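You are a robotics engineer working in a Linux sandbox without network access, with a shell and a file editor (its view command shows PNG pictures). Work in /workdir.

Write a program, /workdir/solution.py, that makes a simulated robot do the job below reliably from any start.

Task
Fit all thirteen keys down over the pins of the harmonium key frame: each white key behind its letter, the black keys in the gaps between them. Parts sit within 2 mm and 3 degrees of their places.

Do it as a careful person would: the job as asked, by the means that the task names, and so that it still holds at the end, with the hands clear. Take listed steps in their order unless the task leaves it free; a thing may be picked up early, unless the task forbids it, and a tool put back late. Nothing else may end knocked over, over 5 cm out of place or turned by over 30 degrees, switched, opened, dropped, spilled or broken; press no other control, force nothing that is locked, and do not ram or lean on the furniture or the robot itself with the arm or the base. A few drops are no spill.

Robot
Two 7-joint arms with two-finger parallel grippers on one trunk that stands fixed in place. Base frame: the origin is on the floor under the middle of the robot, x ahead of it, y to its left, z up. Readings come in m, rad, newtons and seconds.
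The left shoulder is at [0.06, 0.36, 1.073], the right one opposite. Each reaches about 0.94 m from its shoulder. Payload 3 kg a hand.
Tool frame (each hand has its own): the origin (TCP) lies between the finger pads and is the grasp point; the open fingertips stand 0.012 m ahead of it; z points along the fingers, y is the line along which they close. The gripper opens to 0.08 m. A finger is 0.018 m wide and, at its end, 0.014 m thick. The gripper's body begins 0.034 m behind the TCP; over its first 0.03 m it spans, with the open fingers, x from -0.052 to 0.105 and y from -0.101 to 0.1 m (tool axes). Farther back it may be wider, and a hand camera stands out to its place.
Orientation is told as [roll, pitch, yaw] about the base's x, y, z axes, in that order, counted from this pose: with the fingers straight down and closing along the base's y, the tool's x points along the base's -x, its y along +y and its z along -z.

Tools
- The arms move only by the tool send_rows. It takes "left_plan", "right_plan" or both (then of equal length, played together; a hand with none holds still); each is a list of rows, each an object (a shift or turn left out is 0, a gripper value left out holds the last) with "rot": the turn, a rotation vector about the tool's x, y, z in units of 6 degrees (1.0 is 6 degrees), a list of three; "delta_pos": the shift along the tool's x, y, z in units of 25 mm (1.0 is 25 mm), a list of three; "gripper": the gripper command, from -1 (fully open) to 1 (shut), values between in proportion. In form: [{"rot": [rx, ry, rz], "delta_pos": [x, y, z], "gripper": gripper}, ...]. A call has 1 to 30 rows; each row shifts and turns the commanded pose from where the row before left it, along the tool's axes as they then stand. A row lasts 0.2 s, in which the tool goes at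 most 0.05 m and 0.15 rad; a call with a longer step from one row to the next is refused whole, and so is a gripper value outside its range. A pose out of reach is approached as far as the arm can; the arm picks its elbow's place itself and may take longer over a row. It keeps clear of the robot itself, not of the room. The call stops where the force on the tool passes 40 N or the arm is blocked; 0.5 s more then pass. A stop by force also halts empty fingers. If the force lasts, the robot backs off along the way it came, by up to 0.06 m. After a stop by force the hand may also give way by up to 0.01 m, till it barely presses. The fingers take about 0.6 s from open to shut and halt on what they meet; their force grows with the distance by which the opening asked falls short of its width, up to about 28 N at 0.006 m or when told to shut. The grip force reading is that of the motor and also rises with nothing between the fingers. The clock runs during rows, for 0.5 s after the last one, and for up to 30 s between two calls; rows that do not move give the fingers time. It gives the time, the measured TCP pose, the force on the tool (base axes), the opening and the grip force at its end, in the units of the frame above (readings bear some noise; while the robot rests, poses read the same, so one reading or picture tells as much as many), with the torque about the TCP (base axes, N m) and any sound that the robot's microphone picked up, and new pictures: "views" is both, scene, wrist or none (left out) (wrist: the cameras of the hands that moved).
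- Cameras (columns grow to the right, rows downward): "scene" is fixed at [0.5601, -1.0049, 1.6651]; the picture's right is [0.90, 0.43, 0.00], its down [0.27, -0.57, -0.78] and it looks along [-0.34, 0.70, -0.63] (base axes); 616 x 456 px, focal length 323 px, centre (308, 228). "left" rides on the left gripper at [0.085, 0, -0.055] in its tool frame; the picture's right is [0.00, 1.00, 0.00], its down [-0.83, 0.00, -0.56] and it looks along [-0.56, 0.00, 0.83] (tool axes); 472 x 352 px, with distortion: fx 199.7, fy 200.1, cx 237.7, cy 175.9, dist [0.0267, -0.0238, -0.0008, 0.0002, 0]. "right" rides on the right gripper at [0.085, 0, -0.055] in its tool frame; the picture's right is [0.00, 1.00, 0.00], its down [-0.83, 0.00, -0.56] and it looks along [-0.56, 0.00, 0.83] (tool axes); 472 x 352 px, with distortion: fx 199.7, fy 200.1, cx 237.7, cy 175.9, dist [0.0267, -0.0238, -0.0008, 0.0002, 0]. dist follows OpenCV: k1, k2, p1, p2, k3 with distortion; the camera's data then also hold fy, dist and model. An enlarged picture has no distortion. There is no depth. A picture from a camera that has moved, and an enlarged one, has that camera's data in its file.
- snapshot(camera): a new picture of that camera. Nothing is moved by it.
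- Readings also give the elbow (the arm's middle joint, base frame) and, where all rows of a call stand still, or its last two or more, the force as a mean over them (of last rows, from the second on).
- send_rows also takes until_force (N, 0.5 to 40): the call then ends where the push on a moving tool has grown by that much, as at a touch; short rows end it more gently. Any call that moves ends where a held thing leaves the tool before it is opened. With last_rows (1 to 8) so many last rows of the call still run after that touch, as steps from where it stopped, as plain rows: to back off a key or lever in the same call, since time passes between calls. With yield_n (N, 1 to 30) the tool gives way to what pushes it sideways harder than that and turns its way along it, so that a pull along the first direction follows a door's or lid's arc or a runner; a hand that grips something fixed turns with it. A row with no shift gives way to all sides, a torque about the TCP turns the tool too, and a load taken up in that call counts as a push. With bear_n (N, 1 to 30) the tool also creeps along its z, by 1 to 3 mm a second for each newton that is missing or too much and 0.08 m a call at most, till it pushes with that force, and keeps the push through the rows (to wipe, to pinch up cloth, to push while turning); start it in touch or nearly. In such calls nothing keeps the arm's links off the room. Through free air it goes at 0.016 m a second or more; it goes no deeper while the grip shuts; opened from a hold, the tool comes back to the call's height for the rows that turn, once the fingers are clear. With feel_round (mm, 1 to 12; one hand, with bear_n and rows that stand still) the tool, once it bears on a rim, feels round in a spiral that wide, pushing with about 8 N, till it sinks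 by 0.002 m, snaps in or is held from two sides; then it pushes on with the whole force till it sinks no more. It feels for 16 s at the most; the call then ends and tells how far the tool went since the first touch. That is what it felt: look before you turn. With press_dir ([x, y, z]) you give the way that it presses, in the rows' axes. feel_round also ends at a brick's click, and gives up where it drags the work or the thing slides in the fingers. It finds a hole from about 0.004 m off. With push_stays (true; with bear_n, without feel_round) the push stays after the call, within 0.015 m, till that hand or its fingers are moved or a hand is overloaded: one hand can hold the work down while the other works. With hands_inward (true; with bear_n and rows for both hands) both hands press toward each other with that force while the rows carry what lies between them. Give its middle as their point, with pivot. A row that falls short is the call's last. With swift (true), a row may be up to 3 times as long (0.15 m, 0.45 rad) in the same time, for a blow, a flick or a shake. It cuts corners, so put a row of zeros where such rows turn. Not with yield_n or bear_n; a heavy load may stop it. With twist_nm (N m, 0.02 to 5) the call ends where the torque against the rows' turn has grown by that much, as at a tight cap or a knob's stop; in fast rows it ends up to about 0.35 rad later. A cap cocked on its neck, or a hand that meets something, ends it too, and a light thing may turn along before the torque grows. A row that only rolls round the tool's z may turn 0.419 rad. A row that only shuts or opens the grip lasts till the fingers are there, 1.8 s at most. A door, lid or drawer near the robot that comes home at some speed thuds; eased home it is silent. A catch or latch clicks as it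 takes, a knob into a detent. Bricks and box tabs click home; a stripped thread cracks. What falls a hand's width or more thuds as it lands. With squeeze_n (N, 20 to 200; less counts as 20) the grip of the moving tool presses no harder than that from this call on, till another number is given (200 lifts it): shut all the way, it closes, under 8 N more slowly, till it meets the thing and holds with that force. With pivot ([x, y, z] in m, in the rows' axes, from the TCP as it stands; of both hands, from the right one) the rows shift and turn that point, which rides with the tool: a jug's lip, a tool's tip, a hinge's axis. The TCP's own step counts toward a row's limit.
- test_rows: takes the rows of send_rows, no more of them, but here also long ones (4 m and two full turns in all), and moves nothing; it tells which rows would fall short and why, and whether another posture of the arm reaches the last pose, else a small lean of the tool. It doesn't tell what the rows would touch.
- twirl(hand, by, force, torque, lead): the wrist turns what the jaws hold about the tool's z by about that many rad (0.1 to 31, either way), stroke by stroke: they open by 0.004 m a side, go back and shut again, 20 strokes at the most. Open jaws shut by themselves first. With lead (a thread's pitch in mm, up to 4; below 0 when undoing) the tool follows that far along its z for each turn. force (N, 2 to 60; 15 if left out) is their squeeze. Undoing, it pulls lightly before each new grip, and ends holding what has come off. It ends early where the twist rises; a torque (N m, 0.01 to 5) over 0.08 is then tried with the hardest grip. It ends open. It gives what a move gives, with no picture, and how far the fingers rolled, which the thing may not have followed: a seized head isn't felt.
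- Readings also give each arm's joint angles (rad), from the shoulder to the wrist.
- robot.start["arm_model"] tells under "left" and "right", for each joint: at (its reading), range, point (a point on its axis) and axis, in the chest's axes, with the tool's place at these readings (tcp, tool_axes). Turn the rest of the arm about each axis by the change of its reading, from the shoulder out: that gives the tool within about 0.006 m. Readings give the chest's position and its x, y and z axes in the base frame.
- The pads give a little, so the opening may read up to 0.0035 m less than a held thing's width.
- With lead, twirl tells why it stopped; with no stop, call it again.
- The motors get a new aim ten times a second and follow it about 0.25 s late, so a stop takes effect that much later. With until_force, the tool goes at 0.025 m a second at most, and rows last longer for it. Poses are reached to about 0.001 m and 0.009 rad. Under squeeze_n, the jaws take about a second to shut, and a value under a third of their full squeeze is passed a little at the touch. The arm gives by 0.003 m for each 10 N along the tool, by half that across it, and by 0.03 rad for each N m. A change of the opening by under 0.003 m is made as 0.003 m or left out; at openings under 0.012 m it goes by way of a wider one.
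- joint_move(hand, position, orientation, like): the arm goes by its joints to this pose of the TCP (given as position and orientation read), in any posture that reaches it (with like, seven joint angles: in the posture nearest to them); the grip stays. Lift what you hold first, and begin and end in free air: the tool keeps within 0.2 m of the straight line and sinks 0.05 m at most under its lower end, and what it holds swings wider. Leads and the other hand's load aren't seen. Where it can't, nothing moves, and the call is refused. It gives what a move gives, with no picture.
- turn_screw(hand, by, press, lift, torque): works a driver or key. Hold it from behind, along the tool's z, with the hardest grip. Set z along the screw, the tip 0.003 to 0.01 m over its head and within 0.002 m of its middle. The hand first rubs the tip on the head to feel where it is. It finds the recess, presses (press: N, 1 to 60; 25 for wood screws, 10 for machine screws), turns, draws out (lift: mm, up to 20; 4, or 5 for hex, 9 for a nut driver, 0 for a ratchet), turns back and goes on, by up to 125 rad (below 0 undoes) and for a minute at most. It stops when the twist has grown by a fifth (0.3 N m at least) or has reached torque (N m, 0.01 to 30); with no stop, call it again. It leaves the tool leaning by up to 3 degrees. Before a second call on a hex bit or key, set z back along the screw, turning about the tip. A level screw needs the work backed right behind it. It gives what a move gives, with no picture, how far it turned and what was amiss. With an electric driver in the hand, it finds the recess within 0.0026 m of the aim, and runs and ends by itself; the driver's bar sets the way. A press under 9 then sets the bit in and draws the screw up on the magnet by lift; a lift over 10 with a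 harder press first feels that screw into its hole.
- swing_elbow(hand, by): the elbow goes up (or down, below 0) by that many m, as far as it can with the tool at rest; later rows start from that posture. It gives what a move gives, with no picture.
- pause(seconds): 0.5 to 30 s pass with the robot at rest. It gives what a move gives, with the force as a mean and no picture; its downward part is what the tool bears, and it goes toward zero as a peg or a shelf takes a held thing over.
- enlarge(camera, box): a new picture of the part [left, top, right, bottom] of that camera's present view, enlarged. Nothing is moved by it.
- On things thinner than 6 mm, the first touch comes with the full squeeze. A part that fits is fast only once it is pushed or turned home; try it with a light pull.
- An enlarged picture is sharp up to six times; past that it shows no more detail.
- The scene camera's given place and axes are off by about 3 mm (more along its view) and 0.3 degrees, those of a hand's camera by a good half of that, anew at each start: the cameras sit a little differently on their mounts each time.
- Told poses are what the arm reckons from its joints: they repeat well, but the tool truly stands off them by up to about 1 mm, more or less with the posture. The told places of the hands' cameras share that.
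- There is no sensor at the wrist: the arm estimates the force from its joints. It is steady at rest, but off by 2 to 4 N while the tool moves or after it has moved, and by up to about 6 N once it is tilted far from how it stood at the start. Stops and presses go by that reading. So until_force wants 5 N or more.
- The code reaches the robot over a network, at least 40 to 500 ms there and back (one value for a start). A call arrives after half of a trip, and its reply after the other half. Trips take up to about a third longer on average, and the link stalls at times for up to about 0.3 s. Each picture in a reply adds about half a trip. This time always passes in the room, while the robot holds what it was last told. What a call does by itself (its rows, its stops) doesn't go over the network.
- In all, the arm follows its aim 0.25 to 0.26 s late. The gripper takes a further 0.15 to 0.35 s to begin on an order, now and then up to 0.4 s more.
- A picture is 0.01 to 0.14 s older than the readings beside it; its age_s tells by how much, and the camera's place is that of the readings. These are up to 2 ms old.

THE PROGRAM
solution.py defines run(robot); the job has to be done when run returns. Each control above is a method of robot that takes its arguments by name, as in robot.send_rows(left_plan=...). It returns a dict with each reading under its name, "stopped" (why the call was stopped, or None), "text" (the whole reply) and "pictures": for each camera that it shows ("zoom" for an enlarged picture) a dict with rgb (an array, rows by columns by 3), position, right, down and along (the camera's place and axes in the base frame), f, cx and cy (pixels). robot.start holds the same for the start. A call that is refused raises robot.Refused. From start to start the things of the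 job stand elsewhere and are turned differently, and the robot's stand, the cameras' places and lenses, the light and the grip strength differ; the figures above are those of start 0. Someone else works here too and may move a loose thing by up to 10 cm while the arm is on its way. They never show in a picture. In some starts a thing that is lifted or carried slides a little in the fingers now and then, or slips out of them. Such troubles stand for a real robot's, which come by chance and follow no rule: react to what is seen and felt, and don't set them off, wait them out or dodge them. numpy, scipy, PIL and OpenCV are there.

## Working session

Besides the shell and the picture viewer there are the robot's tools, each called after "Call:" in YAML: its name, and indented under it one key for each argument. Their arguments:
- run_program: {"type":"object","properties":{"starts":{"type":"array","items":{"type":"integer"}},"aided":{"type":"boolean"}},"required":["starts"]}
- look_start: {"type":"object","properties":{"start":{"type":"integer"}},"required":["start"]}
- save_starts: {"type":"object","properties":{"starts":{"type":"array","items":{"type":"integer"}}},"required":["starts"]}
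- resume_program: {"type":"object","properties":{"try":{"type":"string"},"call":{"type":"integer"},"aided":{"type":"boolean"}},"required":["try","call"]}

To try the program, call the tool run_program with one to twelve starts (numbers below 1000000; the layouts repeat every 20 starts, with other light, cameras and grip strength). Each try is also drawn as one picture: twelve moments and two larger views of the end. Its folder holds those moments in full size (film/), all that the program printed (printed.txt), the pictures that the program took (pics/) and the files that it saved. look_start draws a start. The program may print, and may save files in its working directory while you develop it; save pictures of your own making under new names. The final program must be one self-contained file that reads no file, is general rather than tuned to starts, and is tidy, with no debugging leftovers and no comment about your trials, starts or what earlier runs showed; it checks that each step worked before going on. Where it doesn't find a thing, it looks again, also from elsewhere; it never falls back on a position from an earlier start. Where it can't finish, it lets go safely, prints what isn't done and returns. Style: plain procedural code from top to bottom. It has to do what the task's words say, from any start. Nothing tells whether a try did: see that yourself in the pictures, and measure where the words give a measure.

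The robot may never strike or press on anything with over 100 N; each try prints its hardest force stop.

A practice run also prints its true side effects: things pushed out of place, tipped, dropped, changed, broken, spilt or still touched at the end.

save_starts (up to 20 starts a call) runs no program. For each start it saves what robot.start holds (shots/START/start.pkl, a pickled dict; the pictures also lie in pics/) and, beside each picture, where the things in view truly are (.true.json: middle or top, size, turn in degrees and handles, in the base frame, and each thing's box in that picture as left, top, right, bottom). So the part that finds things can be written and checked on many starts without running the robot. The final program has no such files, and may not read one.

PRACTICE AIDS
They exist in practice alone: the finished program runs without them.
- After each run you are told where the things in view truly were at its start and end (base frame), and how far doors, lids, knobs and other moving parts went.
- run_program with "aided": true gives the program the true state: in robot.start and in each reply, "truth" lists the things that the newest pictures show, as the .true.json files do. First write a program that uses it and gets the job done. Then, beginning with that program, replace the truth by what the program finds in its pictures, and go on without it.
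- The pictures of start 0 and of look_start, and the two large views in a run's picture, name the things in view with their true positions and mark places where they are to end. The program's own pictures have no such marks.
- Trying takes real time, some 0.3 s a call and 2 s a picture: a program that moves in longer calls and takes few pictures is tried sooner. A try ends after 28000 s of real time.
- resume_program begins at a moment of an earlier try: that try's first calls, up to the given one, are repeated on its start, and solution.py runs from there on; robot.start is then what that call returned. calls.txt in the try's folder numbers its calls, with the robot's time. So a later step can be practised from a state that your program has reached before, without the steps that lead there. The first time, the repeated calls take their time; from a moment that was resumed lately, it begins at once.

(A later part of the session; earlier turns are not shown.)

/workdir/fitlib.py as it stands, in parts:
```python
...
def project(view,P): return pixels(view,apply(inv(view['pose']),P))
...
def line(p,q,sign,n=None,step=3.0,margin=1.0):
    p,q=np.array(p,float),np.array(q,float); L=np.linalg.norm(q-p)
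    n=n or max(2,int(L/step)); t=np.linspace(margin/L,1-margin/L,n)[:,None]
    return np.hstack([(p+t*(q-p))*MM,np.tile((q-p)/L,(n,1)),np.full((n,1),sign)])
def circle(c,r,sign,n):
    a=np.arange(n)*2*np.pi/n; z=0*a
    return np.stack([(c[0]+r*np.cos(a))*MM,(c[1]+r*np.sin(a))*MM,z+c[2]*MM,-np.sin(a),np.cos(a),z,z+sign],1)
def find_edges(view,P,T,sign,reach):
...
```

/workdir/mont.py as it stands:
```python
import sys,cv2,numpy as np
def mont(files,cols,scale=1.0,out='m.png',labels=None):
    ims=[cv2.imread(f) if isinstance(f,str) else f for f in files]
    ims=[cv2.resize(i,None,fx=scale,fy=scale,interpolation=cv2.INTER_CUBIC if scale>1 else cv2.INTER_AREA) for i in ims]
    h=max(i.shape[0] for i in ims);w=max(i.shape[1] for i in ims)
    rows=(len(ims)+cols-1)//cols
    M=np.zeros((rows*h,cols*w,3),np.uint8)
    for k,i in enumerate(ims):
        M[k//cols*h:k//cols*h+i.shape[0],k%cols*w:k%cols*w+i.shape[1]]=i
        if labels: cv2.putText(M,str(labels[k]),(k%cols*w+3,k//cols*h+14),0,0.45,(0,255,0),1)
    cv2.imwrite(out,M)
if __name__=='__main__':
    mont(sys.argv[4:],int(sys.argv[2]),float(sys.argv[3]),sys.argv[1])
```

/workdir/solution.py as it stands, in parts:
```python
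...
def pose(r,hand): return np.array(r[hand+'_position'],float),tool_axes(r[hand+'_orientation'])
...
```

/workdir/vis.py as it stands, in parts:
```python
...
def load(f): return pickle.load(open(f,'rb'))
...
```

```bash
cd /workdir; cat > proto.py <<'E'
import pickle
import numpy as np, cv2
from scipy.spatial.transform import Rotation
np.set_printoptions(precision=2,suppress=True,linewidth=200)
MM=0.001
inv=np.linalg.inv
def frame_of(position=(0,0,0),rotvec=(0,0,0)):
    T=np.eye(4); T[:3,:3]=Rotation.from_rotvec(rotvec).as_matrix(); T[:3,3]=position; return T
def apply(T,P): return P@T[:3,:3].T+T[:3,3]
def twist(T): return np.r_[T[:3,3],Rotation.from_matrix(T[:3,:3]).as_rotvec()]
def view_of(p):
    T=np.eye(4); A=np.stack([p['right'],p['down'],p['along']],1); U,_,V=np.linalg.svd(A); T[:3,:3]=U@V; T[:3,3]=p['position']
    return dict(pose=T,rgb=p['rgb'].astype(np.float32),f=np.array([p['f'],p.get('fy',p['f'])]),c=np.array([p['cx'],p['cy']]),dist=p.get('dist'))
E
sed -n '/^def pixels/,$p' fitlib.py >> proto.py; cat >> proto.py <<'E'
TAILS=dict(c=(-1.75,11.25),d=(-7.25,7.25),e=(-11.25,1.75),f=(-0.75,11.25),g=(-4.5,8.25),a=(-8.25,4.5),b=(-11.25,0.75),C=(-11.25,11.25))
SLOT={k:82.25-23.5*i for i,k in enumerate(TAILS)}
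SLOT.update({'c#':73.25,'d#':44.25,'f#':3.75,'g#':-23.5,'a#':-50.75})
FELT=27.0
CAP=np.array([[x,s*w,z] for s in (-1,1) for x,w,z in [(50,6.1,0),(135,6.1,0),(50,6.1,19),(135,6.1,19),(54,5.5,31.5),(135,5.5,31.5)]])
def boxes(k):
    if k in TAILS:
        a,b=TAILS[k]; return np.array([[[0,-11.25,0],[48,11.25,20]],[[48,a,0],[172,b,20]],[[172,a,0],[190,b,18.8]]])*MM
    return np.array([[[54,-5.5,0],[135,5.5,31.5]],[[50,-6,0],[190,6,19]]])*MM
def blocked(P,eye,bx):
    d=eye-P; d=np.where(np.abs(d)<1e-9,1e-9,d); t=(bx[None]-P[:,None,None])/d[:,None,None]
    a=t.min(2).max(2); b=t.max(2).min(2)
    return ((b>np.maximum(a,0)+0.004)&(a<1)).any(1)
def key_edges(k,eye):
    if k in TAILS:
        t0,t1=TAILS[k]; h=11.25; z=20
        o=[(0,h),(0,-h),(48,-h),(48,t0),(171,t0),(171,t1),(48,t1),(48,h),(0,h)]
        E=[line((*p,z),(*q,z),1,step=2.5) for p,q in zip(o,o[1:]) if np.hypot(p[0]-q[0],p[1]-q[1])>2 and not p[0]==q[0]==171]
        E+=[line((135,t0,z),(135,t1,z),1),line((190,t0,18.8),(190,t1,18.8),1),circle((176,(t0+t1)/2,18.8),2,-1,10),circle((22,0,20.1),8.5,-1,28)]
    else:
        d=CAP*MM-eye; ax=d.mean(0); u=np.cross(ax,[1,0,0]); v=np.cross(ax,u); u/=np.linalg.norm(u); v/=np.linalg.norm(v)
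        h=cv2.convexHull((np.stack([d@u,d@v],1)/(d@ax)[:,None]).astype(np.float32),returnPoints=False).ravel()
        E=[line(CAP[a],CAP[b],0,step=2.5) for a,b in zip(h,np.roll(h,-1))]
        E+=[line((136,-6.2,19),(190,-6.2,19),1),line((190,6.2,19),(136,6.2,19),1),line((190,-6.2,19),(190,6.2,19),1),circle((176,0,19),2,-1,12)]
    E=np.vstack(E); return E[~blocked(E[:,:3],eye,boxes(k))]
def dot_edges(eye): return np.vstack([circle((-11,SLOT[k],30.75),8.5,1,24) for k in TAILS])
def hand_boxes(width):
    w=width/2/MM+0.5
    B=[[[-9,w,-8],[9,w+14,12]],[[-12,w+4,-20],[12,w+30,-5]],[[-13,w+15,-34],[13,w+55,-17]]]
    B+=[[[a[0],-b[1],a[2]],[b[0],-a[1],b[2]]] for a,b in B]
    return np.array(B+[[[-60,-110,-60],[16,110,-34]]])*MM
def fit(views,edges,pose,spread,reaches,screens=(),pivot=(0,0,0),tag=None):
    piv=frame_of(pivot); base=pose@piv; x=np.zeros(6)
    at=lambda x:base@frame_of(x[:3],x[3:])@inv(piv)
    for reach in reaches:
        T=at(x); obs=[]; total=0
        for v in views:
            eye=v['pose'][:3,3]; E=edges(apply(inv(T),eye)); P=apply(T,E[:,:3])
            uv,n,off,g,ok=find_edges(v,P,E[:,3:6]@T[:3,:3].T,E[:,6],reach)
            for S,bx in screens: ok&=~blocked(apply(inv(S),P),apply(inv(S),eye),bx)
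            total+=ok.sum(); miss=ok&(g<=4); ok&=g>4
            obs.append((v,E[ok,:3],(uv+n*off[:,None])[ok],n[ok],uv[miss]))
        res=lambda x:np.concatenate([((project(v,apply(at(x),P))-u)*n).sum(1) for v,P,u,n,_ in obs])
        r=res(x)
        if len(r)<10: return pose,0.0
        J=np.stack([(res(x+d)-r)/1e-5 for d in np.eye(6)*1e-5],1); dx=np.zeros(6)
        for scale in (reach,reach/2,reach/4,reach/4):
            wt=1/(1+((r+J@dx)/max(scale,0.4))**2)**2
            dx=-np.linalg.solve(J.T@(J*wt[:,None])+np.diag(1/np.square(spread)),J.T@(wt*r)+x/np.square(spread))
        x=x+dx
    r=res(x)
    if tag: DBG.append((tag,[(v['rgb'].astype(np.uint8),project(v,apply(at(x),P)),u,n,m) for v,P,u,n,m in obs]))
    return at(x),float((np.abs(r)<1).sum()/total)
DBG=[]
FLIP=frame_of(rotvec=[0,np.pi,0])
W={'aim':{}}
def tool(hand):
    r=W['r']; T=np.eye(4); T[:3,:3]=Rotation.from_euler('xyz',r[hand+'_orientation']).as_matrix()@FLIP[:3,:3]; T[:3,3]=r[hand+'_position']; return T
def move(hand,goals,step=0.04,opening=None,still=0,views='none',**kw):
    T=W['aim'][hand]; rows=[]
    for G in goals:
        d=twist(inv(T)@G); n=max(1,int(np.ceil(max(np.linalg.norm(d[:3])/step,np.linalg.norm(d[3:])/0.14)))); A=T
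        for i in range(1,n+1):
            B=A@frame_of(d[:3]*i/n,d[3:]*i/n); e=twist(inv(T)@B); T=B
            rows.append({'delta_pos':(e[:3]/0.025).tolist(),'rot':(np.degrees(e[3:])/6).tolist()})
    rows+=[{} for _ in range(still)]
    if opening is not None: rows[0]['gripper']=1-opening/0.04
    for i in range(0,len(rows),30):
        r=W['robot'].send_rows(**{hand+'_plan':rows[i:i+30]},views=views if i+30>=len(rows) else 'none',**kw); W['r']=r
        if r['stopped']: break
    e=twist(inv(T)@tool(hand))
    if r['stopped']: print('   STOP',r['stopped'],e*1000,r[hand+'_ft_force'])
    W['aim'][hand]=tool(hand) if r['stopped'] or np.abs(e[:3]).max()>0.003 else T@frame_of(e[:3]*0.3,e[3:]*0.3)
    return r
def up(T,h): return frame_of([0,0,h])@T
def zoom(hand,box): return view_of(W['robot'].enlarge(camera=hand,box=box)['pictures']['zoom'])
NM=dict(c='low c',d='d',e='e',f='f',g='g',a='a',b='b',C='high c')
def run(robot):
    W['robot']=robot; W['r']=robot.start
    for h in ('left','right'): W['aim'][h]=tool(h)
    mount={h:inv(tool(h))@view_of(robot.start['pictures'][h])['pose'] for h in ('left','right')}
    tr=robot.start['truth']
    tp=lambda t,dx:frame_of([*t['centre'][:2],0.8],[0,0,np.radians(t['yaw']+90)])@frame_of([-dx,0,0])
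    F=tp([t for t in tr if 'frame' in t['name']][0],0.0865)
    K={k:tp([t for t in tr if t['name']=='white %s key'%NM[k]][0],0.0945) for k in TAILS}
    bl=sorted([t for t in tr if t['name']=='black key'],key=lambda t:-t['centre'][1])
    for k,t in zip(['c#','d#','f#','g#','a#'],bl): K[k]=tp(t,0.120)
    park={'left':frame_of([0.5,0.45,1.05])@FLIP,'right':frame_of([0.5,-0.45,1.05])@FLIP}
    last=None
    move('left',[park['left']]); move('right',[park['right']])
    try:
      for k in 'c d e f g a b C c# d# f# g# a#'.split():
        hand='left' if K[k][1,3]>F[1,3] else 'right'
        if last and last!=hand: move(last,[park[last]])
        last=hand
        white=k in TAILS; top=20 if white else 31.5; wid=(TAILS[k][1]-TAILS[k][0] if white else 11.5)*MM
        G=frame_of(np.array([62 if white else 78,np.mean(TAILS[k]) if white else 0,top-7+12])*MM)@FLIP
        edges=lambda eye:key_edges(k,eye)
        r=move(hand,[up(K[k]@G,0.09),up(K[k]@frame_of([0.02,0,0])@G,0.06)],opening=wid+0.008,still=2,views='wrist')
        v=view_of(r['pictures'][hand])
        T,q=fit([v],edges,K[k],[.01,.01,.003,.003,.003,.05],(6,4,3,2,2),[(tool(hand),hand_boxes(r[hand+'_width']))],pivot=(.09,0,.02),tag=k+' table')
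        print(k,hand,'table',twist(inv(K[k])@T)*1000,q)
        T[2,3]=0.8; T=frame_of(T[:3,3],[0,0,twist(T)[5]])
        move(hand,[up(T@G,0.022)])
        r=move(hand,[T@G],step=0.005,until_force=6)
        r=move(hand,[W['aim'][hand]],opening=0.0,still=4,squeeze_n=200)
        print('  width',r[hand+'_width'],r[hand+'_grip_force'])
        seat=lambda F:F@frame_of([0,SLOT[k]*MM,FELT*MM])
        H=inv(mount[hand])@inv(G)
        r=move(hand,[up(T@G,0.075),up(seat(F)@G,0.048),up(seat(F)@G,0.033)],still=2,views='wrist')
        for it,h in enumerate((0.029,0.017,0.008,None)):
            v=view_of(r['pictures'][hand]); cam=v['pose']; scr=[(tool(hand),hand_boxes(r[hand+'_width']))]
            T,q=fit([v],edges,cam@H,[.005,.003,.003,.03,.05,.02],(8,6,4,3,2,2) if it==0 else (3,2,2),scr,pivot=(.06,0,.02),tag=k+' hand%d'%it)
            dH=twist(inv(H)@inv(cam)@T)*1000; H=inv(cam)@T
            F2,q2=fit([v],dot_edges,F,[.005,.005,.004,.004,.002,.02],(6,4,3,2,2),scr+[(T,boxes(k))],pivot=(-.011,0,.031),tag=k+' dots%d'%it)
            F2=F2@frame_of([-.011,0,.031]); F2=frame_of(F2[:3,3],[0,0,twist(F2)[5]])@frame_of([.011,0,-.031])
            dF=twist(inv(F)@F2)*1000; F=F2
            E=inv(seat(F))@T; hv=np.mean(TAILS[k])*MM if white else 0
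            fr=np.array([.026 if white else .068,0,0]); rr=np.array([.176,hv,0])
            print('  it',it,'dH',dH,round(q,2),'dF',dF,round(q2,2),'front',(apply(E,fr)-fr)*1000,'rear',(apply(E,rr)-rr)*1000,'roll',round(twist(E)[3]*1000,1),'F',r[hand+'_ft_force'])
            if h is None: break
            goal=up(seat(F),h)@inv(H)@inv(mount[hand])
            r=move(hand,[goal],step=0.003,still=1,views='wrist',**({'until_force':6} if it else {}))
        r=move(hand,[W['aim'][hand]],opening=wid+0.006,still=4)
        r=move(hand,[up(W['aim'][hand],0.03)],still=2,views='wrist')
        v=view_of(r['pictures'][hand])
        T,q=fit([v],edges,seat(F),[.002,.002,.005,.02,.05,.01],(4,3,2,2),[(tool(hand),hand_boxes(r[hand+'_width']))],pivot=(.06,0,.02),tag=k+' seated')
        E=inv(seat(F))@T
        print('  seated front',(apply(E,fr)-fr)*1000,'rear',(apply(E,rr)-rr)*1000,'roll',round(twist(E)[3]*1000,1),round(q,2))
        move(hand,[up(W['aim'][hand],0.03)])
      move(hand,[frame_of([F[0,3]+0.07,F[1,3],0.96])@FLIP],opening=0.08,still=2,views='wrist')
      zoom(hand,[100,10,372,230])
    finally:
        pickle.dump(DBG,open('dbg.pkl','wb'))
E
cp proto.py solution.py
cat > showdbg.py <<'E'
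import sys,pickle,re,cv2,numpy as np
from mont import mont
D=pickle.load(open(sys.argv[1]+'/dbg.pkl','rb')); pat=sys.argv[2]; sc=float(sys.argv[3]) if len(sys.argv)>3 else 1.3
ims=[];lab=[]
for tag,vs in D:
    if re.search(pat,tag):
        for rgb,p,u,n,m in vs:
            im=cv2.resize(rgb[...,::-1].copy(),None,fx=sc,fy=sc,interpolation=cv2.INTER_CUBIC)
            r=((p-u)*n).sum(1)
            for a,e in zip(p,r): cv2.circle(im,tuple(np.round(((a+.5)*sc-.5)*16).astype(int)),12,(0,200,0) if abs(e)<1 else (0,0,255),-1,cv2.LINE_AA,4)
            for a in m: cv2.circle(im,tuple(np.round(((a+.5)*sc-.5)*16).astype(int)),12,(255,0,255),-1,cv2.LINE_AA,4)
            ims.append(im);lab.append(tag)
print(len(ims)); mont(ims[:int(sys.argv[5]) if len(sys.argv)>5 else 9],int(sys.argv[4]) if len(sys.argv)>4 else 3,1,'v/a.png',lab)
E
```

```text
(no output)
```

Call:
run_program:
  starts: [0]
  aided: true

```text
start 0: the program ran to its end; ended at 270 s after 151 calls; force stops 0; side effects: none; picture: runs/007_start0/film.png
truly, at the start (base frame, m): harmonium key frame middle [0.598, -0.044, 0.826], turned -92.0 degrees; white low c key middle [0.626, -0.298, 0.81], turned -90.0 degrees; black key middle [0.713, 0.146, 0.816], turned -92.0 degrees; white d key middle [0.591, -0.456, 0.81], turned -90.0 degrees; black key middle [0.649, -0.251, 0.816], turned -91.0 degrees; white e key middle [0.637, 0.308, 0.81], turned -89.0 degrees; white f key middle [0.697, 0.408, 0.81], turned -77.0 degrees; black key middle [0.645, 0.343, 0.816], turned -90.0 degrees; white g key middle [0.612, 0.106, 0.81], turned -90.0 degrees; black key middle [0.587, -0.394, 0.816], turned -102.0 degrees; white a key middle [0.602, -0.204, 0.81], turned -94.0 degrees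; black key middle [0.639, 0.245, 0.816], turned -75.0 degrees; white b key middle [0.627, -0.341, 0.81], turned -90.0 degrees; white high c key middle [0.666, 0.185, 0.81], turned -92.0 degrees; lighter trigger middle [0.775, -0.352, 0.83], slid to -0.0 (shut 0.0, open 0.003); long gas lighter middle [0.775, -0.384, 0.812], turned -90.0 degrees
truly, at the end (base frame, m): harmonium key frame middle [0.598, -0.044, 0.826], turned -92.0 degrees; white low c key middle [0.609, 0.038, 0.837], turned -92.0 degrees; black key middle [0.631, -0.041, 0.843], turned -91.0 degrees; white d key middle [0.608, 0.015, 0.837], turned -92.0 degrees; black key middle [0.631, -0.068, 0.843], turned -91.0 degrees; white e key middle [0.607, -0.009, 0.837], turned -92.0 degrees; white f key middle [0.607, -0.032, 0.837], turned -92.0 degrees; black key middle [0.634, 0.029, 0.843], turned -92.0 degrees; white g key middle [0.606, -0.056, 0.837], turned -91.0 degrees; black key middle [0.631, -0.095, 0.843], turned -91.0 degrees; white a key middle [0.606, -0.079, 0.837], turned -92.0 degrees; black key middle [0.633, -0.001, 0.843], turned -91.0 degrees; white b key middle [0.605, -0.103, 0.837], turned -92.0 degrees; white high c key middle [0.604, -0.126, 0.837], turned -92.0 degrees; music box lid middle [0.867, -0.005, 0.882], turned to -0.0 degrees (shut 0.0, open 100.0); plant jug middle [0.833, -0.185, 0.86], turned 0.0 degrees
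truly, parts that move: lighter trigger slides from 0 (shut) to 3 (open) mm: -0 at the start, -0 to -0 on the way, -0 at the end; typewriter space bar slides from 0 (shut) to 10 (open) mm: -0 at the start, -0 to -0 on the way, -0 at the end; music box lid turns from 0 (shut) to 100 (open) degrees: -0 at the start, -0 to -0 on the way, -0 at the end; typewriter B key slides from 0 (shut) to 12 (open) mm: -0 at the start, -0 to -0 on the way, -0 at the end; typewriter C key slides from 0 (shut) to 12 (open) mm: -0 at the start, -0 to -0 on the way, -0 at the end; typewriter V key slides from 0 (shut) to 12 (open) mm: -0 at the start, -0 to -0 on the way, -0 at the end; music box crank turns from 0 (shut) to 360 (open) degrees: -0 at the start, -0 to -0 on the way, -0 at the end; typewriter stop key slides from 0 (shut) to 12 (open) mm: -0 at the start, -0 to -0 on the way, -0 at the end
.2 ] 0.99 front [ 0.04  0.15 28.52] rear [ 0.04  0.07 28.71] roll 5.8 F [-1.2, -1.4, 0.5]
  it 2 dH [ 0.11  0.19  0.08  0.87  0.95 -1.85] 0.9 dF [-0.05 -0.05 -0.13  0.    0.   -0.13] 0.99 front [ 0.1   0.48 16.27] rear [ 0.1   0.25 16.36] roll 6.5 F [1.2, -0.2, 1.2]
  it 3 dH [-0.09  0.7   0.55 10.97  3.1  -3.12] 0.81 dF [ 0.14  0.03 -0.03  0.    0.    0.09] 0.99 front [-0.58  0.78  7.44] rear [-0.59  0.18  6.33] roll 13.6 F [0.0, -0.6, 1.1]
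  seated front [-2.81  1.18  8.99] rear [-3.04  1.1   1.94] roll 34.7 0.71
g# right table [-1.05 -0.93  2.56 -0.29 -0.66  2.85] 1.0
  width 0.0106 27.9
  it 0 dH [  0.37   0.05   1.47  -1.58 -10.5   -3.84] 0.91 dF [-1.18  0.37  1.71  0.    0.    0.56] 1.0 front [ 1.79 -0.31 32.95] rear [ 1.78 -0.61 34.12] roll 0.9 F [-0.3, 0.9, -0.4]
  it 1 dH [-0.11 -0.06  0.23 -2.6   0.95  0.02] 0.93 dF [-0.15 -0.15  0.08  0.    0.    0.63] 1.0 front [-0.07 -0.23 29.17] rear [-0.07 -0.58 29.42] roll -5.5 F [-1.1, 1.4, 0.1]
  it 2 dH [-1.34  0.    0.34  0.03 -0.9  -0.19] 0.85 dF [ 0.18  0.19  0.08  0.    0.   -0.21] 0.99 front [-0.91 -0.14 17.9 ] rear [-0.91 -0.47 17.82] roll 2.7 F [-2.0, 1.5, -0.4]
   STOP stopped in row 5 (right hand): the force on the tool changed by as much as was asked; the commanded pose now lies on the row's line, as far along as the tool got [ 1.37 -0.13 -2.23 -2.85  1.55  1.74] [-2.5, 2.0, -0.1]
  it 3 dH [-0.52  0.16 -0.19  5.64 -2.04  0.01] 0.8 dF [-0.09  0.07  0.15  0.    0.    0.27] 1.0 front [-1.55  0.39 10.21] rear [-1.55  0.   10.37] roll 8.1 F [-2.5, 2.0, -0.1]
  seated front [-3.53 -0.43 13.66] rear [-4.01 -0.58  3.45] roll -8.2 0.8
a# right table [-0.61 -0.54  2.7  -0.28 -0.65  0.95] 1.0
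  width 0.0106 28.2
  it 0 dH [ -0.63  -0.69   1.46 -17.92  -6.2   -0.03] 0.92 dF [ 0.36 -0.19 -0.18  0.    0.   -0.25] 1.0 front [-1.2  -0.66 34.86] rear [-1.2  -0.35 35.18] roll -17.2 F [-1.6, 1.6, -0.9]
  it 1 dH [-0.18 -0.1   0.26 -4.18  1.27 -0.26] 0.95 dF [-0.   -0.12  0.09  0.    0.    0.04] 1.0 front [-0.08  0.15 29.66] rear [-0.08  0.53 29.58] roll -7.0 F [-1.8, 2.1, -1.4]
  it 2 dH [-0.6   0.16  0.28 -0.88 -0.17 -2.98] 0.86 dF [-0.47 -0.17 -0.04  0.    0.    0.57] 1.0 front [-0.35  0.29 17.84] rear [-0.35  0.15 18.  ] roll -0.5 F [-1.2, 2.0, -1.3]
  it 3 dH [  0.25  -0.56   0.15 -14.1    1.39   1.2 ] 0.85 dF [ 0.09  0.36  0.12  0.    0.   -0.25] 0.99 front [-0.01 -0.78  8.22] rear [-0.01 -0.79  8.3 ] roll -13.9 F [-1.9, 2.4, -0.4]
  seated front [-2.87 -1.38  9.36] rear [-3.05 -1.55  3.11] roll -33.4 0.72
```

```bash
cd /workdir; cat runs/007_start0/printed.txt
```

```text
c right table [-1.47 -0.46  2.26 -0.02  0.35  3.21] 1.0
  width 0.0126 28.0
  it 0 dH [-0.57  0.15  1.63  3.58 -2.71 -4.39] 0.99 dF [-1.11 -0.47  2.54  0.    0.    3.93] 1.0 front [ 1.44  0.55 31.93] rear [ 1.48 -0.92 32.94] roll 6.6 F [0.4, 1.7, -0.9]
  it 1 dH [ 0.03  0.04 -0.    2.27 -0.3  -0.07] 1.0 dF [ 0.15 -0.29  0.04  0.    0.    0.77] 1.0 front [ 0.31 -0.25 28.8 ] rear [ 0.32 -0.49 28.59] roll 4.6 F [-0.1, 1.9, -1.6]
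  it 2 dH [-0.01 -0.04  0.03 -1.74  0.07  0.46] 1.0 dF [-0.22  0.25 -0.12  0.    0.   -0.17] 1.0 front [ 0.32 -0.03 16.91] rear [ 0.32 -0.14 17.31] roll -4.9 F [-1.1, 2.7, -0.3]
  it 3 dH [ 0.2  -0.05 -0.24 -1.43 -5.17  0.19] 0.98 dF [-0.11  0.11  0.3   0.    0.   -0.66] 1.0 front [ 0.51 -0.21  7.37] rear [ 0.51 -0.31  8.41] roll -6.4 F [-1.1, 2.9, -1.0]
  seated front [ 0.36 -0.31 -0.18] rear [ 0.36 -0.44 -0.1 ] roll 1.1 1.0
d right table [-1.11 -0.36  2.2  -0.01  0.37 -2.81] 1.0
  width 0.014 28.0
  it 0 dH [  0.27  -0.09   2.7   -0.71 -10.2   -2.1 ] 0.97 dF [ 0.25 -0.27 -0.32  0.    0.    0.81] 1.0 front [ 0.35  0.37 34.94] rear [ 0.34 -0.82 36.48] roll -2.8 F [-2.9, 2.2, 0.3]
  it 1 dH [-0.09 -0.02  0.1  -0.87  1.65  0.01] 1.0 dF [ 0.05 -0.03  0.11  0.    0.   -0.3 ] 1.0 front [ 0.14 -0.07 28.09] rear [ 0.13  0.08 29.4 ] roll -3.5 F [-2.1, 3.5, 0.5]
  it 2 dH [ 0.12  0.09 -0.13  0.89 -1.89 -1.3 ] 0.97 dF [-0.09  0.15  0.01  0.    0.    0.03] 1.0 front [ 0.24  0.25 16.41] rear [ 0.24  0.28 16.82] roll -0.3 F [-2.5, 2.9, 1.0]
  it 3 dH [ 0.01  0.02 -0.01  1.5   1.37 -0.06] 1.0 dF [-0.17 -0.06 -0.01  0.    0.    0.16] 1.0 front [0.27 0.26 7.7 ] rear [0.27 0.28 7.99] roll 1.7 F [-2.6, 3.1, 1.4]
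  seated front [ 0.18  0.16 -0.2 ] rear [0.18 0.2  0.2 ] roll -1.1 0.99
e left table [ 0.63  0.5   0.27  0.04  0.68 -9.48] 0.9639175257731959
  width 0.0126 28.5
  it 0 dH [-0.25 -0.88  0.7  -3.14 -0.36 -3.1 ] 0.97 dF [ 1.81 -0.48 -1.91  0.    0.   -0.8 ] 1.0 front [-2.59 -0.16 35.82] rear [-2.59 -0.32 35.8 ] roll -8.1 F [0.4, -1.4, -0.2]
  it 1 dH [-0.02 -0.06  0.02 -3.46  0.99 -0.13] 0.97 dF [-0.06 -0.13  0.09  0.    0.   -0.76] 0.99 front [-0.43  0.23 28.74] rear [-0.44  0.06 27.85] roll -3.2 F [2.0, -1.9, 1.2]
  it 2 dH [ 0.08 -0.12 -0.07 -5.76  0.36 -0.1 ] 0.99 dF [-0.17  0.11  0.21  0.    0.    0.56] 1.0 front [-0.02 -0.12 16.35] rear [-0.03 -0.35 16.61] roll -5.3 F [1.3, -1.3, 1.8]
  it 3 dH [-0.1   0.    0.13 -0.57 -0.29 -0.2 ] 0.98 dF [ 0.2   0.19 -0.16  0.    0.    0.13] 1.0 front [-0.11 -0.07  8.29] rear [-0.12 -0.34  7.98] roll 1.9 F [0.3, -1.4, 0.4]
  seated front [ 0.   -0.   -0.44] rear [ 0.   -0.01 -0.23] roll -1.7 0.99
f left table [ 0.02 -1.06  0.01 -0.01  0.72  1.74] 1.0
  width 0.0115 27.8
  it 0 dH [  0.99  -0.64   1.17   8.23 -11.45  -3.14] 0.95 dF [ 0.11 -0.2  -0.09  0.    0.   -0.02] 1.0 front [ 1.31 -0.59 34.82] rear [ 1.31 -0.89 36.43] roll 9.3 F [1.2, -0.2, -0.4]
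  it 1 dH [ 0.04  0.07  0.01  3.84  0.17 -0.09] 0.97 dF [ 0.05  0.19 -0.07  0.    0.   -0.22] 1.0 front [ 0.63  0.39 28.72] rear [ 0.64  0.12 29.12] roll 9.3 F [0.5, -1.4, 0.3]
  it 2 dH [-0.31  0.09  0.33  1.5  12.77 -1.28] 0.97 dF [-0.13 -0.18  0.05  0.    0.    0.14] 0.99 front [ 0.14  0.62 16.86] rear [ 0.14  0.17 14.76] roll -0.6 F [-0.4, 0.5, 0.5]
  it 3 dH [ 0.    0.17 -0.01  2.22  2.09 -2.98] 0.96 dF [ 0.09  0.05 -0.09  0.    0.   -0.57] 1.0 front [ 0.1  -0.21  8.07] rear [0.09 0.   7.33] roll -2.3 F [0.9, -1.7, 1.5]
  seated front [ 0.03  0.34 -0.27] rear [ 0.06 -0.49 -0.19] roll 2.1 0.99
g left table [ 0.69 -0.77  0.14 -0.02  0.99  0.85] 1.0
  width 0.0123 27.6
  it 0 dH [-0.32 -0.99  0.94 -6.85 -0.89 -1.75] 0.99 dF [0.14 0.07 0.31 0.   0.   0.41] 0.99 front [-0.22 -1.09 33.39] rear [-0.22 -1.45 33.53] roll -9.8 F [-1.2, -1.7, 0.9]
  it 1 dH [ 0.06 -0.04 -0.08 -2.06 -1.1  -0.09] 1.0 dF [-0.32  0.02 -0.1   0.    0.    0.06] 0.99 front [ 0.27  0.19 28.19] rear [ 0.25  1.14 29.06] roll -0.4 F [0.1, -0.8, 1.5]
  it 2 dH [ 0.19  0.33 -0.36 -0.05 -7.08 -5.55] 0.98 dF [ 0.34 -0.03  0.01  0.    0.    0.  ] 1.0 front [-0.07  0.22 16.31] rear [-0.07  0.18 16.75] roll 2.5 F [0.8, -1.8, 0.3]
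  it 3 dH [-0.11 -0.03  0.12 -0.25  4.27  0.08] 1.0 dF [-0.01  0.16 -0.07  0.    0.   -0.02] 1.0 front [-0.04  0.12  7.22] rear [-0.04  0.13  7.08] roll 1.9 F [-0.5, -1.9, 0.1]
  seated front [-0.66 -0.58 -0.3 ] rear [-0.67 -0.19 -0.58] roll 0.3 0.99
a right table [-1.28 -0.    2.33 -0.02  0.37  0.88] 1.0
  width 0.0123 27.5
  it 0 dH [ 0.44 -0.24  1.96 -4.15 -6.   -0.89] 0.99 dF [-1.28  0.31  1.98  0.    0.    0.93] 1.0 front [ 2.42 -0.16 34.02] rear [ 2.41 -0.71 34.95] roll 0.1 F [-2.0, 1.9, -0.1]
  it 1 dH [-0.   -0.04  0.01 -2.4   0.15 -0.02] 0.98 dF [-0.4  -0.1  -0.21  0.    0.    0.03] 1.0 front [ 0.46  0.06 29.01] rear [ 0.45 -0.51 29.82] roll -3.1 F [-2.1, 1.6, -0.5]
  it 2 dH [-0.06 -0.07  0.1  -2.48  0.78  0.47] 0.99 dF [ 0.22  0.03 -0.08  0.    0.   -0.07] 1.0 front [-0.03  0.03 17.44] rear [-0.04 -0.44 17.13] roll -2.6 F [-1.8, 2.3, -0.6]
  it 3 dH [ 0.02  0.01 -0.03  0.43 -0.4  -0.09] 1.0 dF [-0.1   0.09  0.13  0.    0.    0.28] 1.0 front [0.16 0.12 8.48] rear [ 0.16 -0.35  8.21] roll -2.6 F [-1.4, 1.9, -0.4]
  seated front [ 0.13 -0.3  -0.51] rear [ 0.13 -0.47  0.22] roll -0.1 0.99
b right table [-0.96 -0.31  2.35 -0.02  0.29  0.4 ] 1.0
  width 0.0115 28.0
  it 0 dH [-0.69 -0.12  3.2  -5.36 -1.56 -3.25] 0.99 dF [ 0.05 -0.16 -0.17  0.    0.   -0.42] 1.0 front [ 0.08  0.02 37.19] rear [ 0.04 -0.98 37.11] roll -1.3 F [-2.9, 2.3, -0.4]
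  it 1 dH [-0.01 -0.06  0.01 -3.27  0.58 -0.06] 0.99 dF [-0.15  0.01  0.08  0.    0.    0.44] 1.0 front [ 0.19 -0.14 29.3 ] rear [ 0.15 -1.16 29.15] roll -4.5 F [-3.1, 1.6, -0.3]
  it 2 dH [ 0.07 -0.07 -0.08 -3.32 -0.7  -0.05] 0.97 dF [ 0.24  0.28 -0.05  0.    0.   -0.47] 1.0 front [ 0.76 -0.2  17.25] rear [ 0.77  0.01 17.13] roll -8.2 F [-1.5, 1.3, -0.4]
  it 3 dH [ 0.    0.1  -0.03  0.71 -0.2  -1.41] 0.99 dF [-0.15 -0.21  0.1   0.    0.    0.43] 1.0 front [0.6  0.07 7.57] rear [0.59 0.   7.95] roll 4.6 F [-1.1, 1.8, -0.3]
  seated front [ 0.86  0.08 -0.32] rear [ 0.84 -0.49  0.14] roll -2.7 0.99
C left table [ 0.27 -0.67  0.2   0.01  0.83  1.68] 1.0
  width 0.0221 28.0
  it 0 dH [-0.78 -0.92  0.37 -2.74  0.35 -1.98] 0.99 dF [ 1.65 -0.42 -1.6   0.    0.   -1.49] 1.0 front [-2.04 -0.46 34.26] rear [-2.04 -0.52 33.9 ] roll -1.5 F [1.2, -1.1, 2.2]
  it 1 dH [-0.02 -0.03  0.02 -2.34  0.01 -0.1 ] 0.98 dF [ 0.2   0.06 -0.24  0.    0.    0.51] 1.0 front [ 0.57 -0.17 28.91] rear [ 0.57 -0.3  28.5 ] roll -3.8 F [0.1, -0.9, 0.4]
  it 2 dH [ 0.05  0.01 -0.08 -1.53 -0.2  -0.92] 0.98 dF [-0.08  0.1   0.23  0.    0.    0.05] 1.0 front [ 0.24  0.35 16.48] rear [ 0.23 -0.03 16.03] roll -5.5 F [1.3, -2.3, 0.5]
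  it 3 dH [ 0.15  0.16 -0.25  0.12 -1.52 -2.97] 0.99 dF [-0.11 -0.2   0.18  0.    0.   -0.02] 1.0 front [ 0.65 -0.29  7.36] rear [0.65 0.01 8.27] roll -1.4 F [0.4, -2.6, 0.8]
  seated front [ 0.56  0.27 -1.82] rear [ 0.56 -0.5  -1.62] roll -0.4 0.97
c# left table [ 0.78  0.06  0.5   0.1  -0.12 -5.59] 1.0
  width 0.0104 28.2
  it 0 dH [-0.52 -0.29 -1.03 13.73 -6.25 -4.34] 0.93 dF [-0.18  0.05 -0.53  0.    0.   -0.09] 1.0 front [ 0.07 -0.82 33.1 ] rear [ 0.07 -0.93 33.41] roll 10.9 F [0.9, -2.0, 0.0]
  it 1 dH [-0.06  0.03 -0.04  1.11 -0.32 -0.04] 0.93 dF [-0.23  0.    0.01  0.    0.    0.26] 1.0 front [ 0.39 -0.37 28.66] rear [ 0.39 -0.48 28.39] roll 0.3 F [0.4, -2.3, 0.5]
  it 2 dH [-0.35  0.13  0.15  3.2  -0.08 -0.49] 0.92 dF [-0.13 -0.04  0.01  0.    0.   -0.15] 1.0 front [-0.1   0.43 17.06] rear [-0.1   0.31 16.86] roll 3.8 F [-0.1, -2.7, 1.2]
  it 3 dH [ -0.53  -0.42   0.35 -16.88   0.65  -0.76] 0.8 dF [ 0.27  0.11  0.01  0.    0.   -0.7 ] 1.0 front [-0.32 -0.64  8.09] rear [-0.32 -0.15  8.31] roll -21.3 F [-1.8, -0.3, 1.4]
  seated front [-3.4   1.47 12.12] rear [-3.8   1.41  2.83] roll 35.0 0.71
d# left table [ 0.58 -0.36  0.49 -0.   -0.15 -2.69] 1.0
  width 0.0106 28.0
  it 0 dH [-0.55  0.26 -0.4  29.57 -4.86 -5.62] 0.98 dF [0.06 0.   0.07 0.   0.   0.54] 1.0 front [-0.96 -0.63 32.98] rear [-0.97 -1.32 33.78] roll 28.6 F [0.4, -1.6, 2.0]
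  it 1 dH [ 0.07 -0.03 -0.13 -0.17 -0.56  0.05] 0.98 dF [-0.08 -0.08 -0.21  0.    0.   -0.41] 0.99 front [ 0.26  0.28 29.01] rear [ 0.25  0.51 29.59] roll 2.1 F [1.5, -0.2, 0.7]
  it 2 dH [ -0.2   -0.1    0.52 -10.83   1.98  -1.24] 0.93 dF [-0.11  0.12  0.55  0.    0.    0.18] 1.0 front [ 0.01 -0.61 16.27] rear [ 0.01 -0.53 16.65] roll -8.4 F [0.8, -0.3, 0.6]
  it 3 dH [-2.68  0.06  2.63 -7.66  9.41 -0.82] 0.83 dF [ 0.21  0.01 -0.4   0.    0.    0.09] 1.0 front [-2.81 -0.26  9.59] rear [-2.82 -0.28  8.43] roll -8.0 F [1.9, -1.1, 1.3]
  seated front [-4.67  1.26  9.15] rear [-4.83  1.23  3.25] roll 37.8 0.73
f# left table [ 0.78 -0.14  0.41 -0.01 -0.12 -5.05] 0.9539473684210527
  width 0.0106 28.4
  it 0 dH [-0.07  0.13  0.21 24.05 -5.95 -6.16] 0.92 dF [-0.07  0.11  0.08  0.    0.    0.44] 0.99 front [-0.64  0.13 33.52] rear [-0.65 -0.76 34.25] roll 22.2 F [0.8, -0.9, 0.0]
  it 1 dH [-0.03  0.13  0.02  4.96  0.03 -0.17] 0.95 dF [-0.12 -0.04  0.05  0.    0.   -0.2 ] 0.99 front [ 0.04  0.15 28.52] rear [ 0.04  0.07 28.71] roll 5.8 F [-1.2, -1.4, 0.5]
  it 2 dH [ 0.11  0.19  0.08  0.87  0.95 -1.85] 0.9 dF [-0.05 -0.05 -0.13  0.    0.   -0.13] 0.99 front [ 0.1   0.48 16.27] rear [ 0.1   0.25 16.36] roll 6.5 F [1.2, -0.2, 1.2]
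  it 3 dH [-0.09  0.7   0.55 10.97  3.1  -3.12] 0.81 dF [ 0.14  0.03 -0.03  0.    0.    0.09] 0.99 front [-0.58  0.78  7.44] rear [-0.59  0.18  6.33] roll 13.6 F [0.0, -0.6, 1.1]
  seated front [-2.81  1.18  8.99] rear [-3.04  1.1   1.94] roll 34.7 0.71
g# right table [-1.05 -0.93  2.56 -0.29 -0.66  2.85] 1.0
  width 0.0106 27.9
  it 0 dH [  0.37   0.05   1.47  -1.58 -10.5   -3.84] 0.91 dF [-1.18  0.37  1.71  0.    0.    0.56] 1.0 front [ 1.79 -0.31 32.95] rear [ 1.78 -0.61 34.12] roll 0.9 F [-0.3, 0.9, -0.4]
  it 1 dH [-0.11 -0.06  0.23 -2.6   0.95  0.02] 0.93 dF [-0.15 -0.15  0.08  0.    0.    0.63] 1.0 front [-0.07 -0.23 29.17] rear [-0.07 -0.58 29.42] roll -5.5 F [-1.1, 1.4, 0.1]
  it 2 dH [-1.34  0.    0.34  0.03 -0.9  -0.19] 0.85 dF [ 0.18  0.19  0.08  0.    0.   -0.21] 0.99 front [-0.91 -0.14 17.9 ] rear [-0.91 -0.47 17.82] roll 2.7 F [-2.0, 1.5, -0.4]
   STOP stopped in row 5 (right hand): the force on the tool changed by as much as was asked; the commanded pose now lies on the row's line, as far along as the tool got [ 1.37 -0.13 -2.23 -2.85  1.55  1.74] [-2.5, 2.0, -0.1]
  it 3 dH [-0.52  0.16 -0.19  5.64 -2.04  0.01] 0.8 dF [-0.09  0.07  0.15  0.    0.    0.27] 1.0 front [-1.55  0.39 10.21] rear [-1.55  0.   10.37] roll 8.1 F [-2.5, 2.0, -0.1]
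  seated front [-3.53 -0.43 13.66] rear [-4.01 -0.58  3.45] roll -8.2 0.8
a# right table [-0.61 -0.54  2.7  -0.28 -0.65  0.95] 1.0
  width 0.0106 28.2
  it 0 dH [ -0.63  -0.69   1.46 -17.92  -6.2   -0.03] 0.92 dF [ 0.36 -0.19 -0.18  0.    0.   -0.25] 1.0 front [-1.2  -0.66 34.86] rear [-1.2  -0.35 35.18] roll -17.2 F [-1.6, 1.6, -0.9]
  it 1 dH [-0.18 -0.1   0.26 -4.18  1.27 -0.26] 0.95 dF [-0.   -0.12  0.09  0.    0.    0.04] 1.0 front [-0.08  0.15 29.66] rear [-0.08  0.53 29.58] roll -7.0 F [-1.8, 2.1, -1.4]
  it 2 dH [-0.6   0.16  0.28 -0.88 -0.17 -2.98] 0.86 dF [-0.47 -0.17 -0.04  0.    0.    0.57] 1.0 front [-0.35  0.29 17.84] rear [-0.35  0.15 18.  ] roll -0.5 F [-1.2, 2.0, -1.3]
  it 3 dH [  0.25  -0.56   0.15 -14.1    1.39   1.2 ] 0.85 dF [ 0.09  0.36  0.12  0.    0.   -0.25] 0.99 front [-0.01 -0.78  8.22] rear [-0.01 -0.79  8.3 ] roll -13.9 F [-1.9, 2.4, -0.4]
  seated front [-2.87 -1.38  9.36] rear [-3.05 -1.55  3.11] roll -33.4 0.72
```

```bash
cd /workdir; python3 showdbg.py runs/007_start0 'f hand0|f dots0|g# (hand0|hand3|seated)|C seated' 1.3 3 6; ls runs/007_start0/pics | tail -3; cp $(ls runs/007_start0/pics/*zoom.png | tail -1) v/b.png
```

```text
6
183_right.png
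184_zoom.json
184_zoom.png
```

View /workdir/v/a.png

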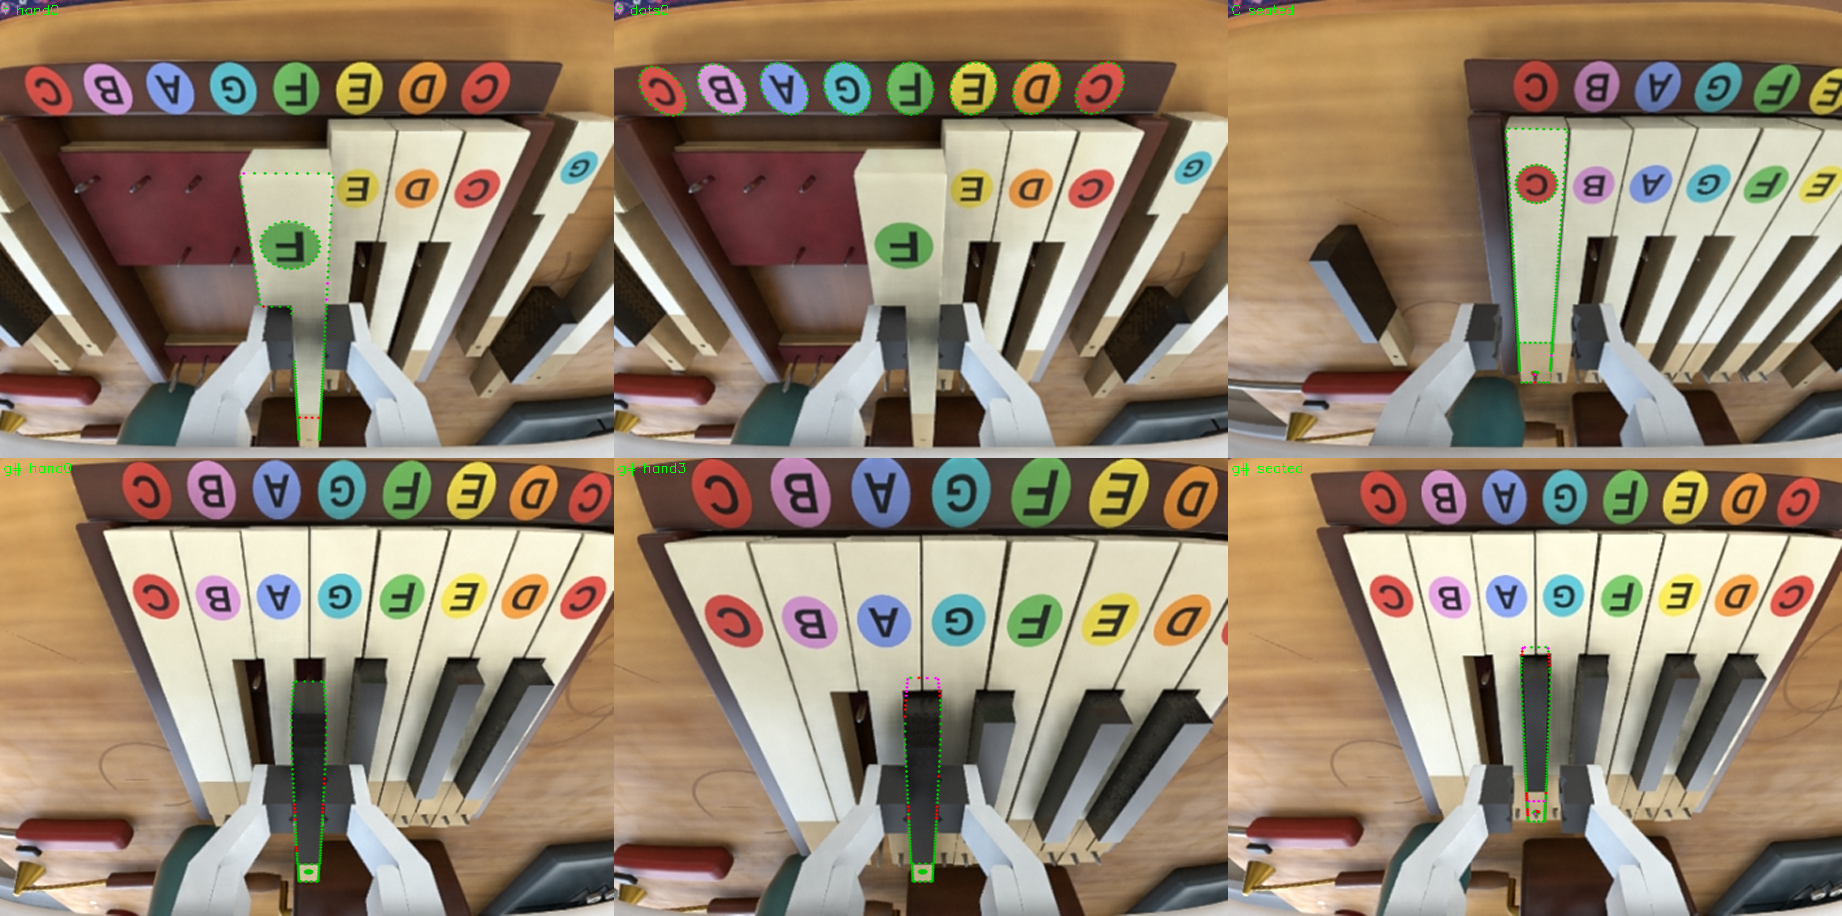

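View /workdir/v/b.png

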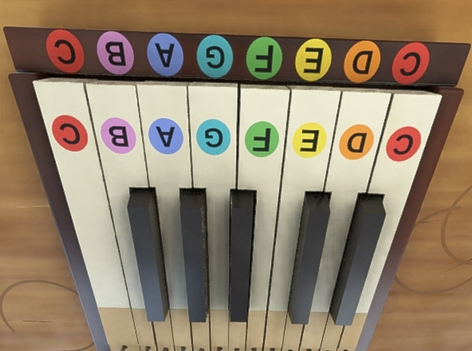

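```bash
cd /workdir; python3 - <<'E'
s=open('proto.py').read()
s=s.replace("DBG=[]\n","""DBG=[]
LOG=open('log.txt','w')
def print(*a):
    LOG.write(' '.join(map(str,a))+'\\n'); LOG.flush()
SEEN={}
def watch(r):
    for t in r.get('truth') or []:
        if 'handles' in t and 'size' not in t: continue
        n=t['name']; c=np.array(t['centre'])
        L=SEEN.setdefault(n,[])
        if not any(np.abs(c-a).max()<0.004 for a in L):
            if L and (c[2]<0.825 or 'frame' in n or t.get('tilt',0)>3): print('      TRUTH',r.get('time'),n,t['centre'],t.get('yaw'),t.get('tilt'))
            L.append(c)
""")
s=s.replace("W['r']=r\n        if r['stopped']","W['r']=r; watch(r)\n        if r['stopped']")
s=s.replace("tr=robot.start['truth']","tr=robot.start['truth']; watch(robot.start)")
s=s.replace("enumerate((0.029,0.017,0.008,None))","enumerate((0.029,0.008,None))")
s=s.replace("pickle.dump(DBG,open('dbg.pkl','wb'))","pass")
s=s.replace("        r=move(hand,[W['aim'][hand]],opening=wid+0.006,still=4)","        print('  width end',r[hand+'_width'])\n        r=move(hand,[W['aim'][hand]],opening=wid+0.006,still=4)")
open('solution.py','w').write(s)
E
```

```text
(no output)
```

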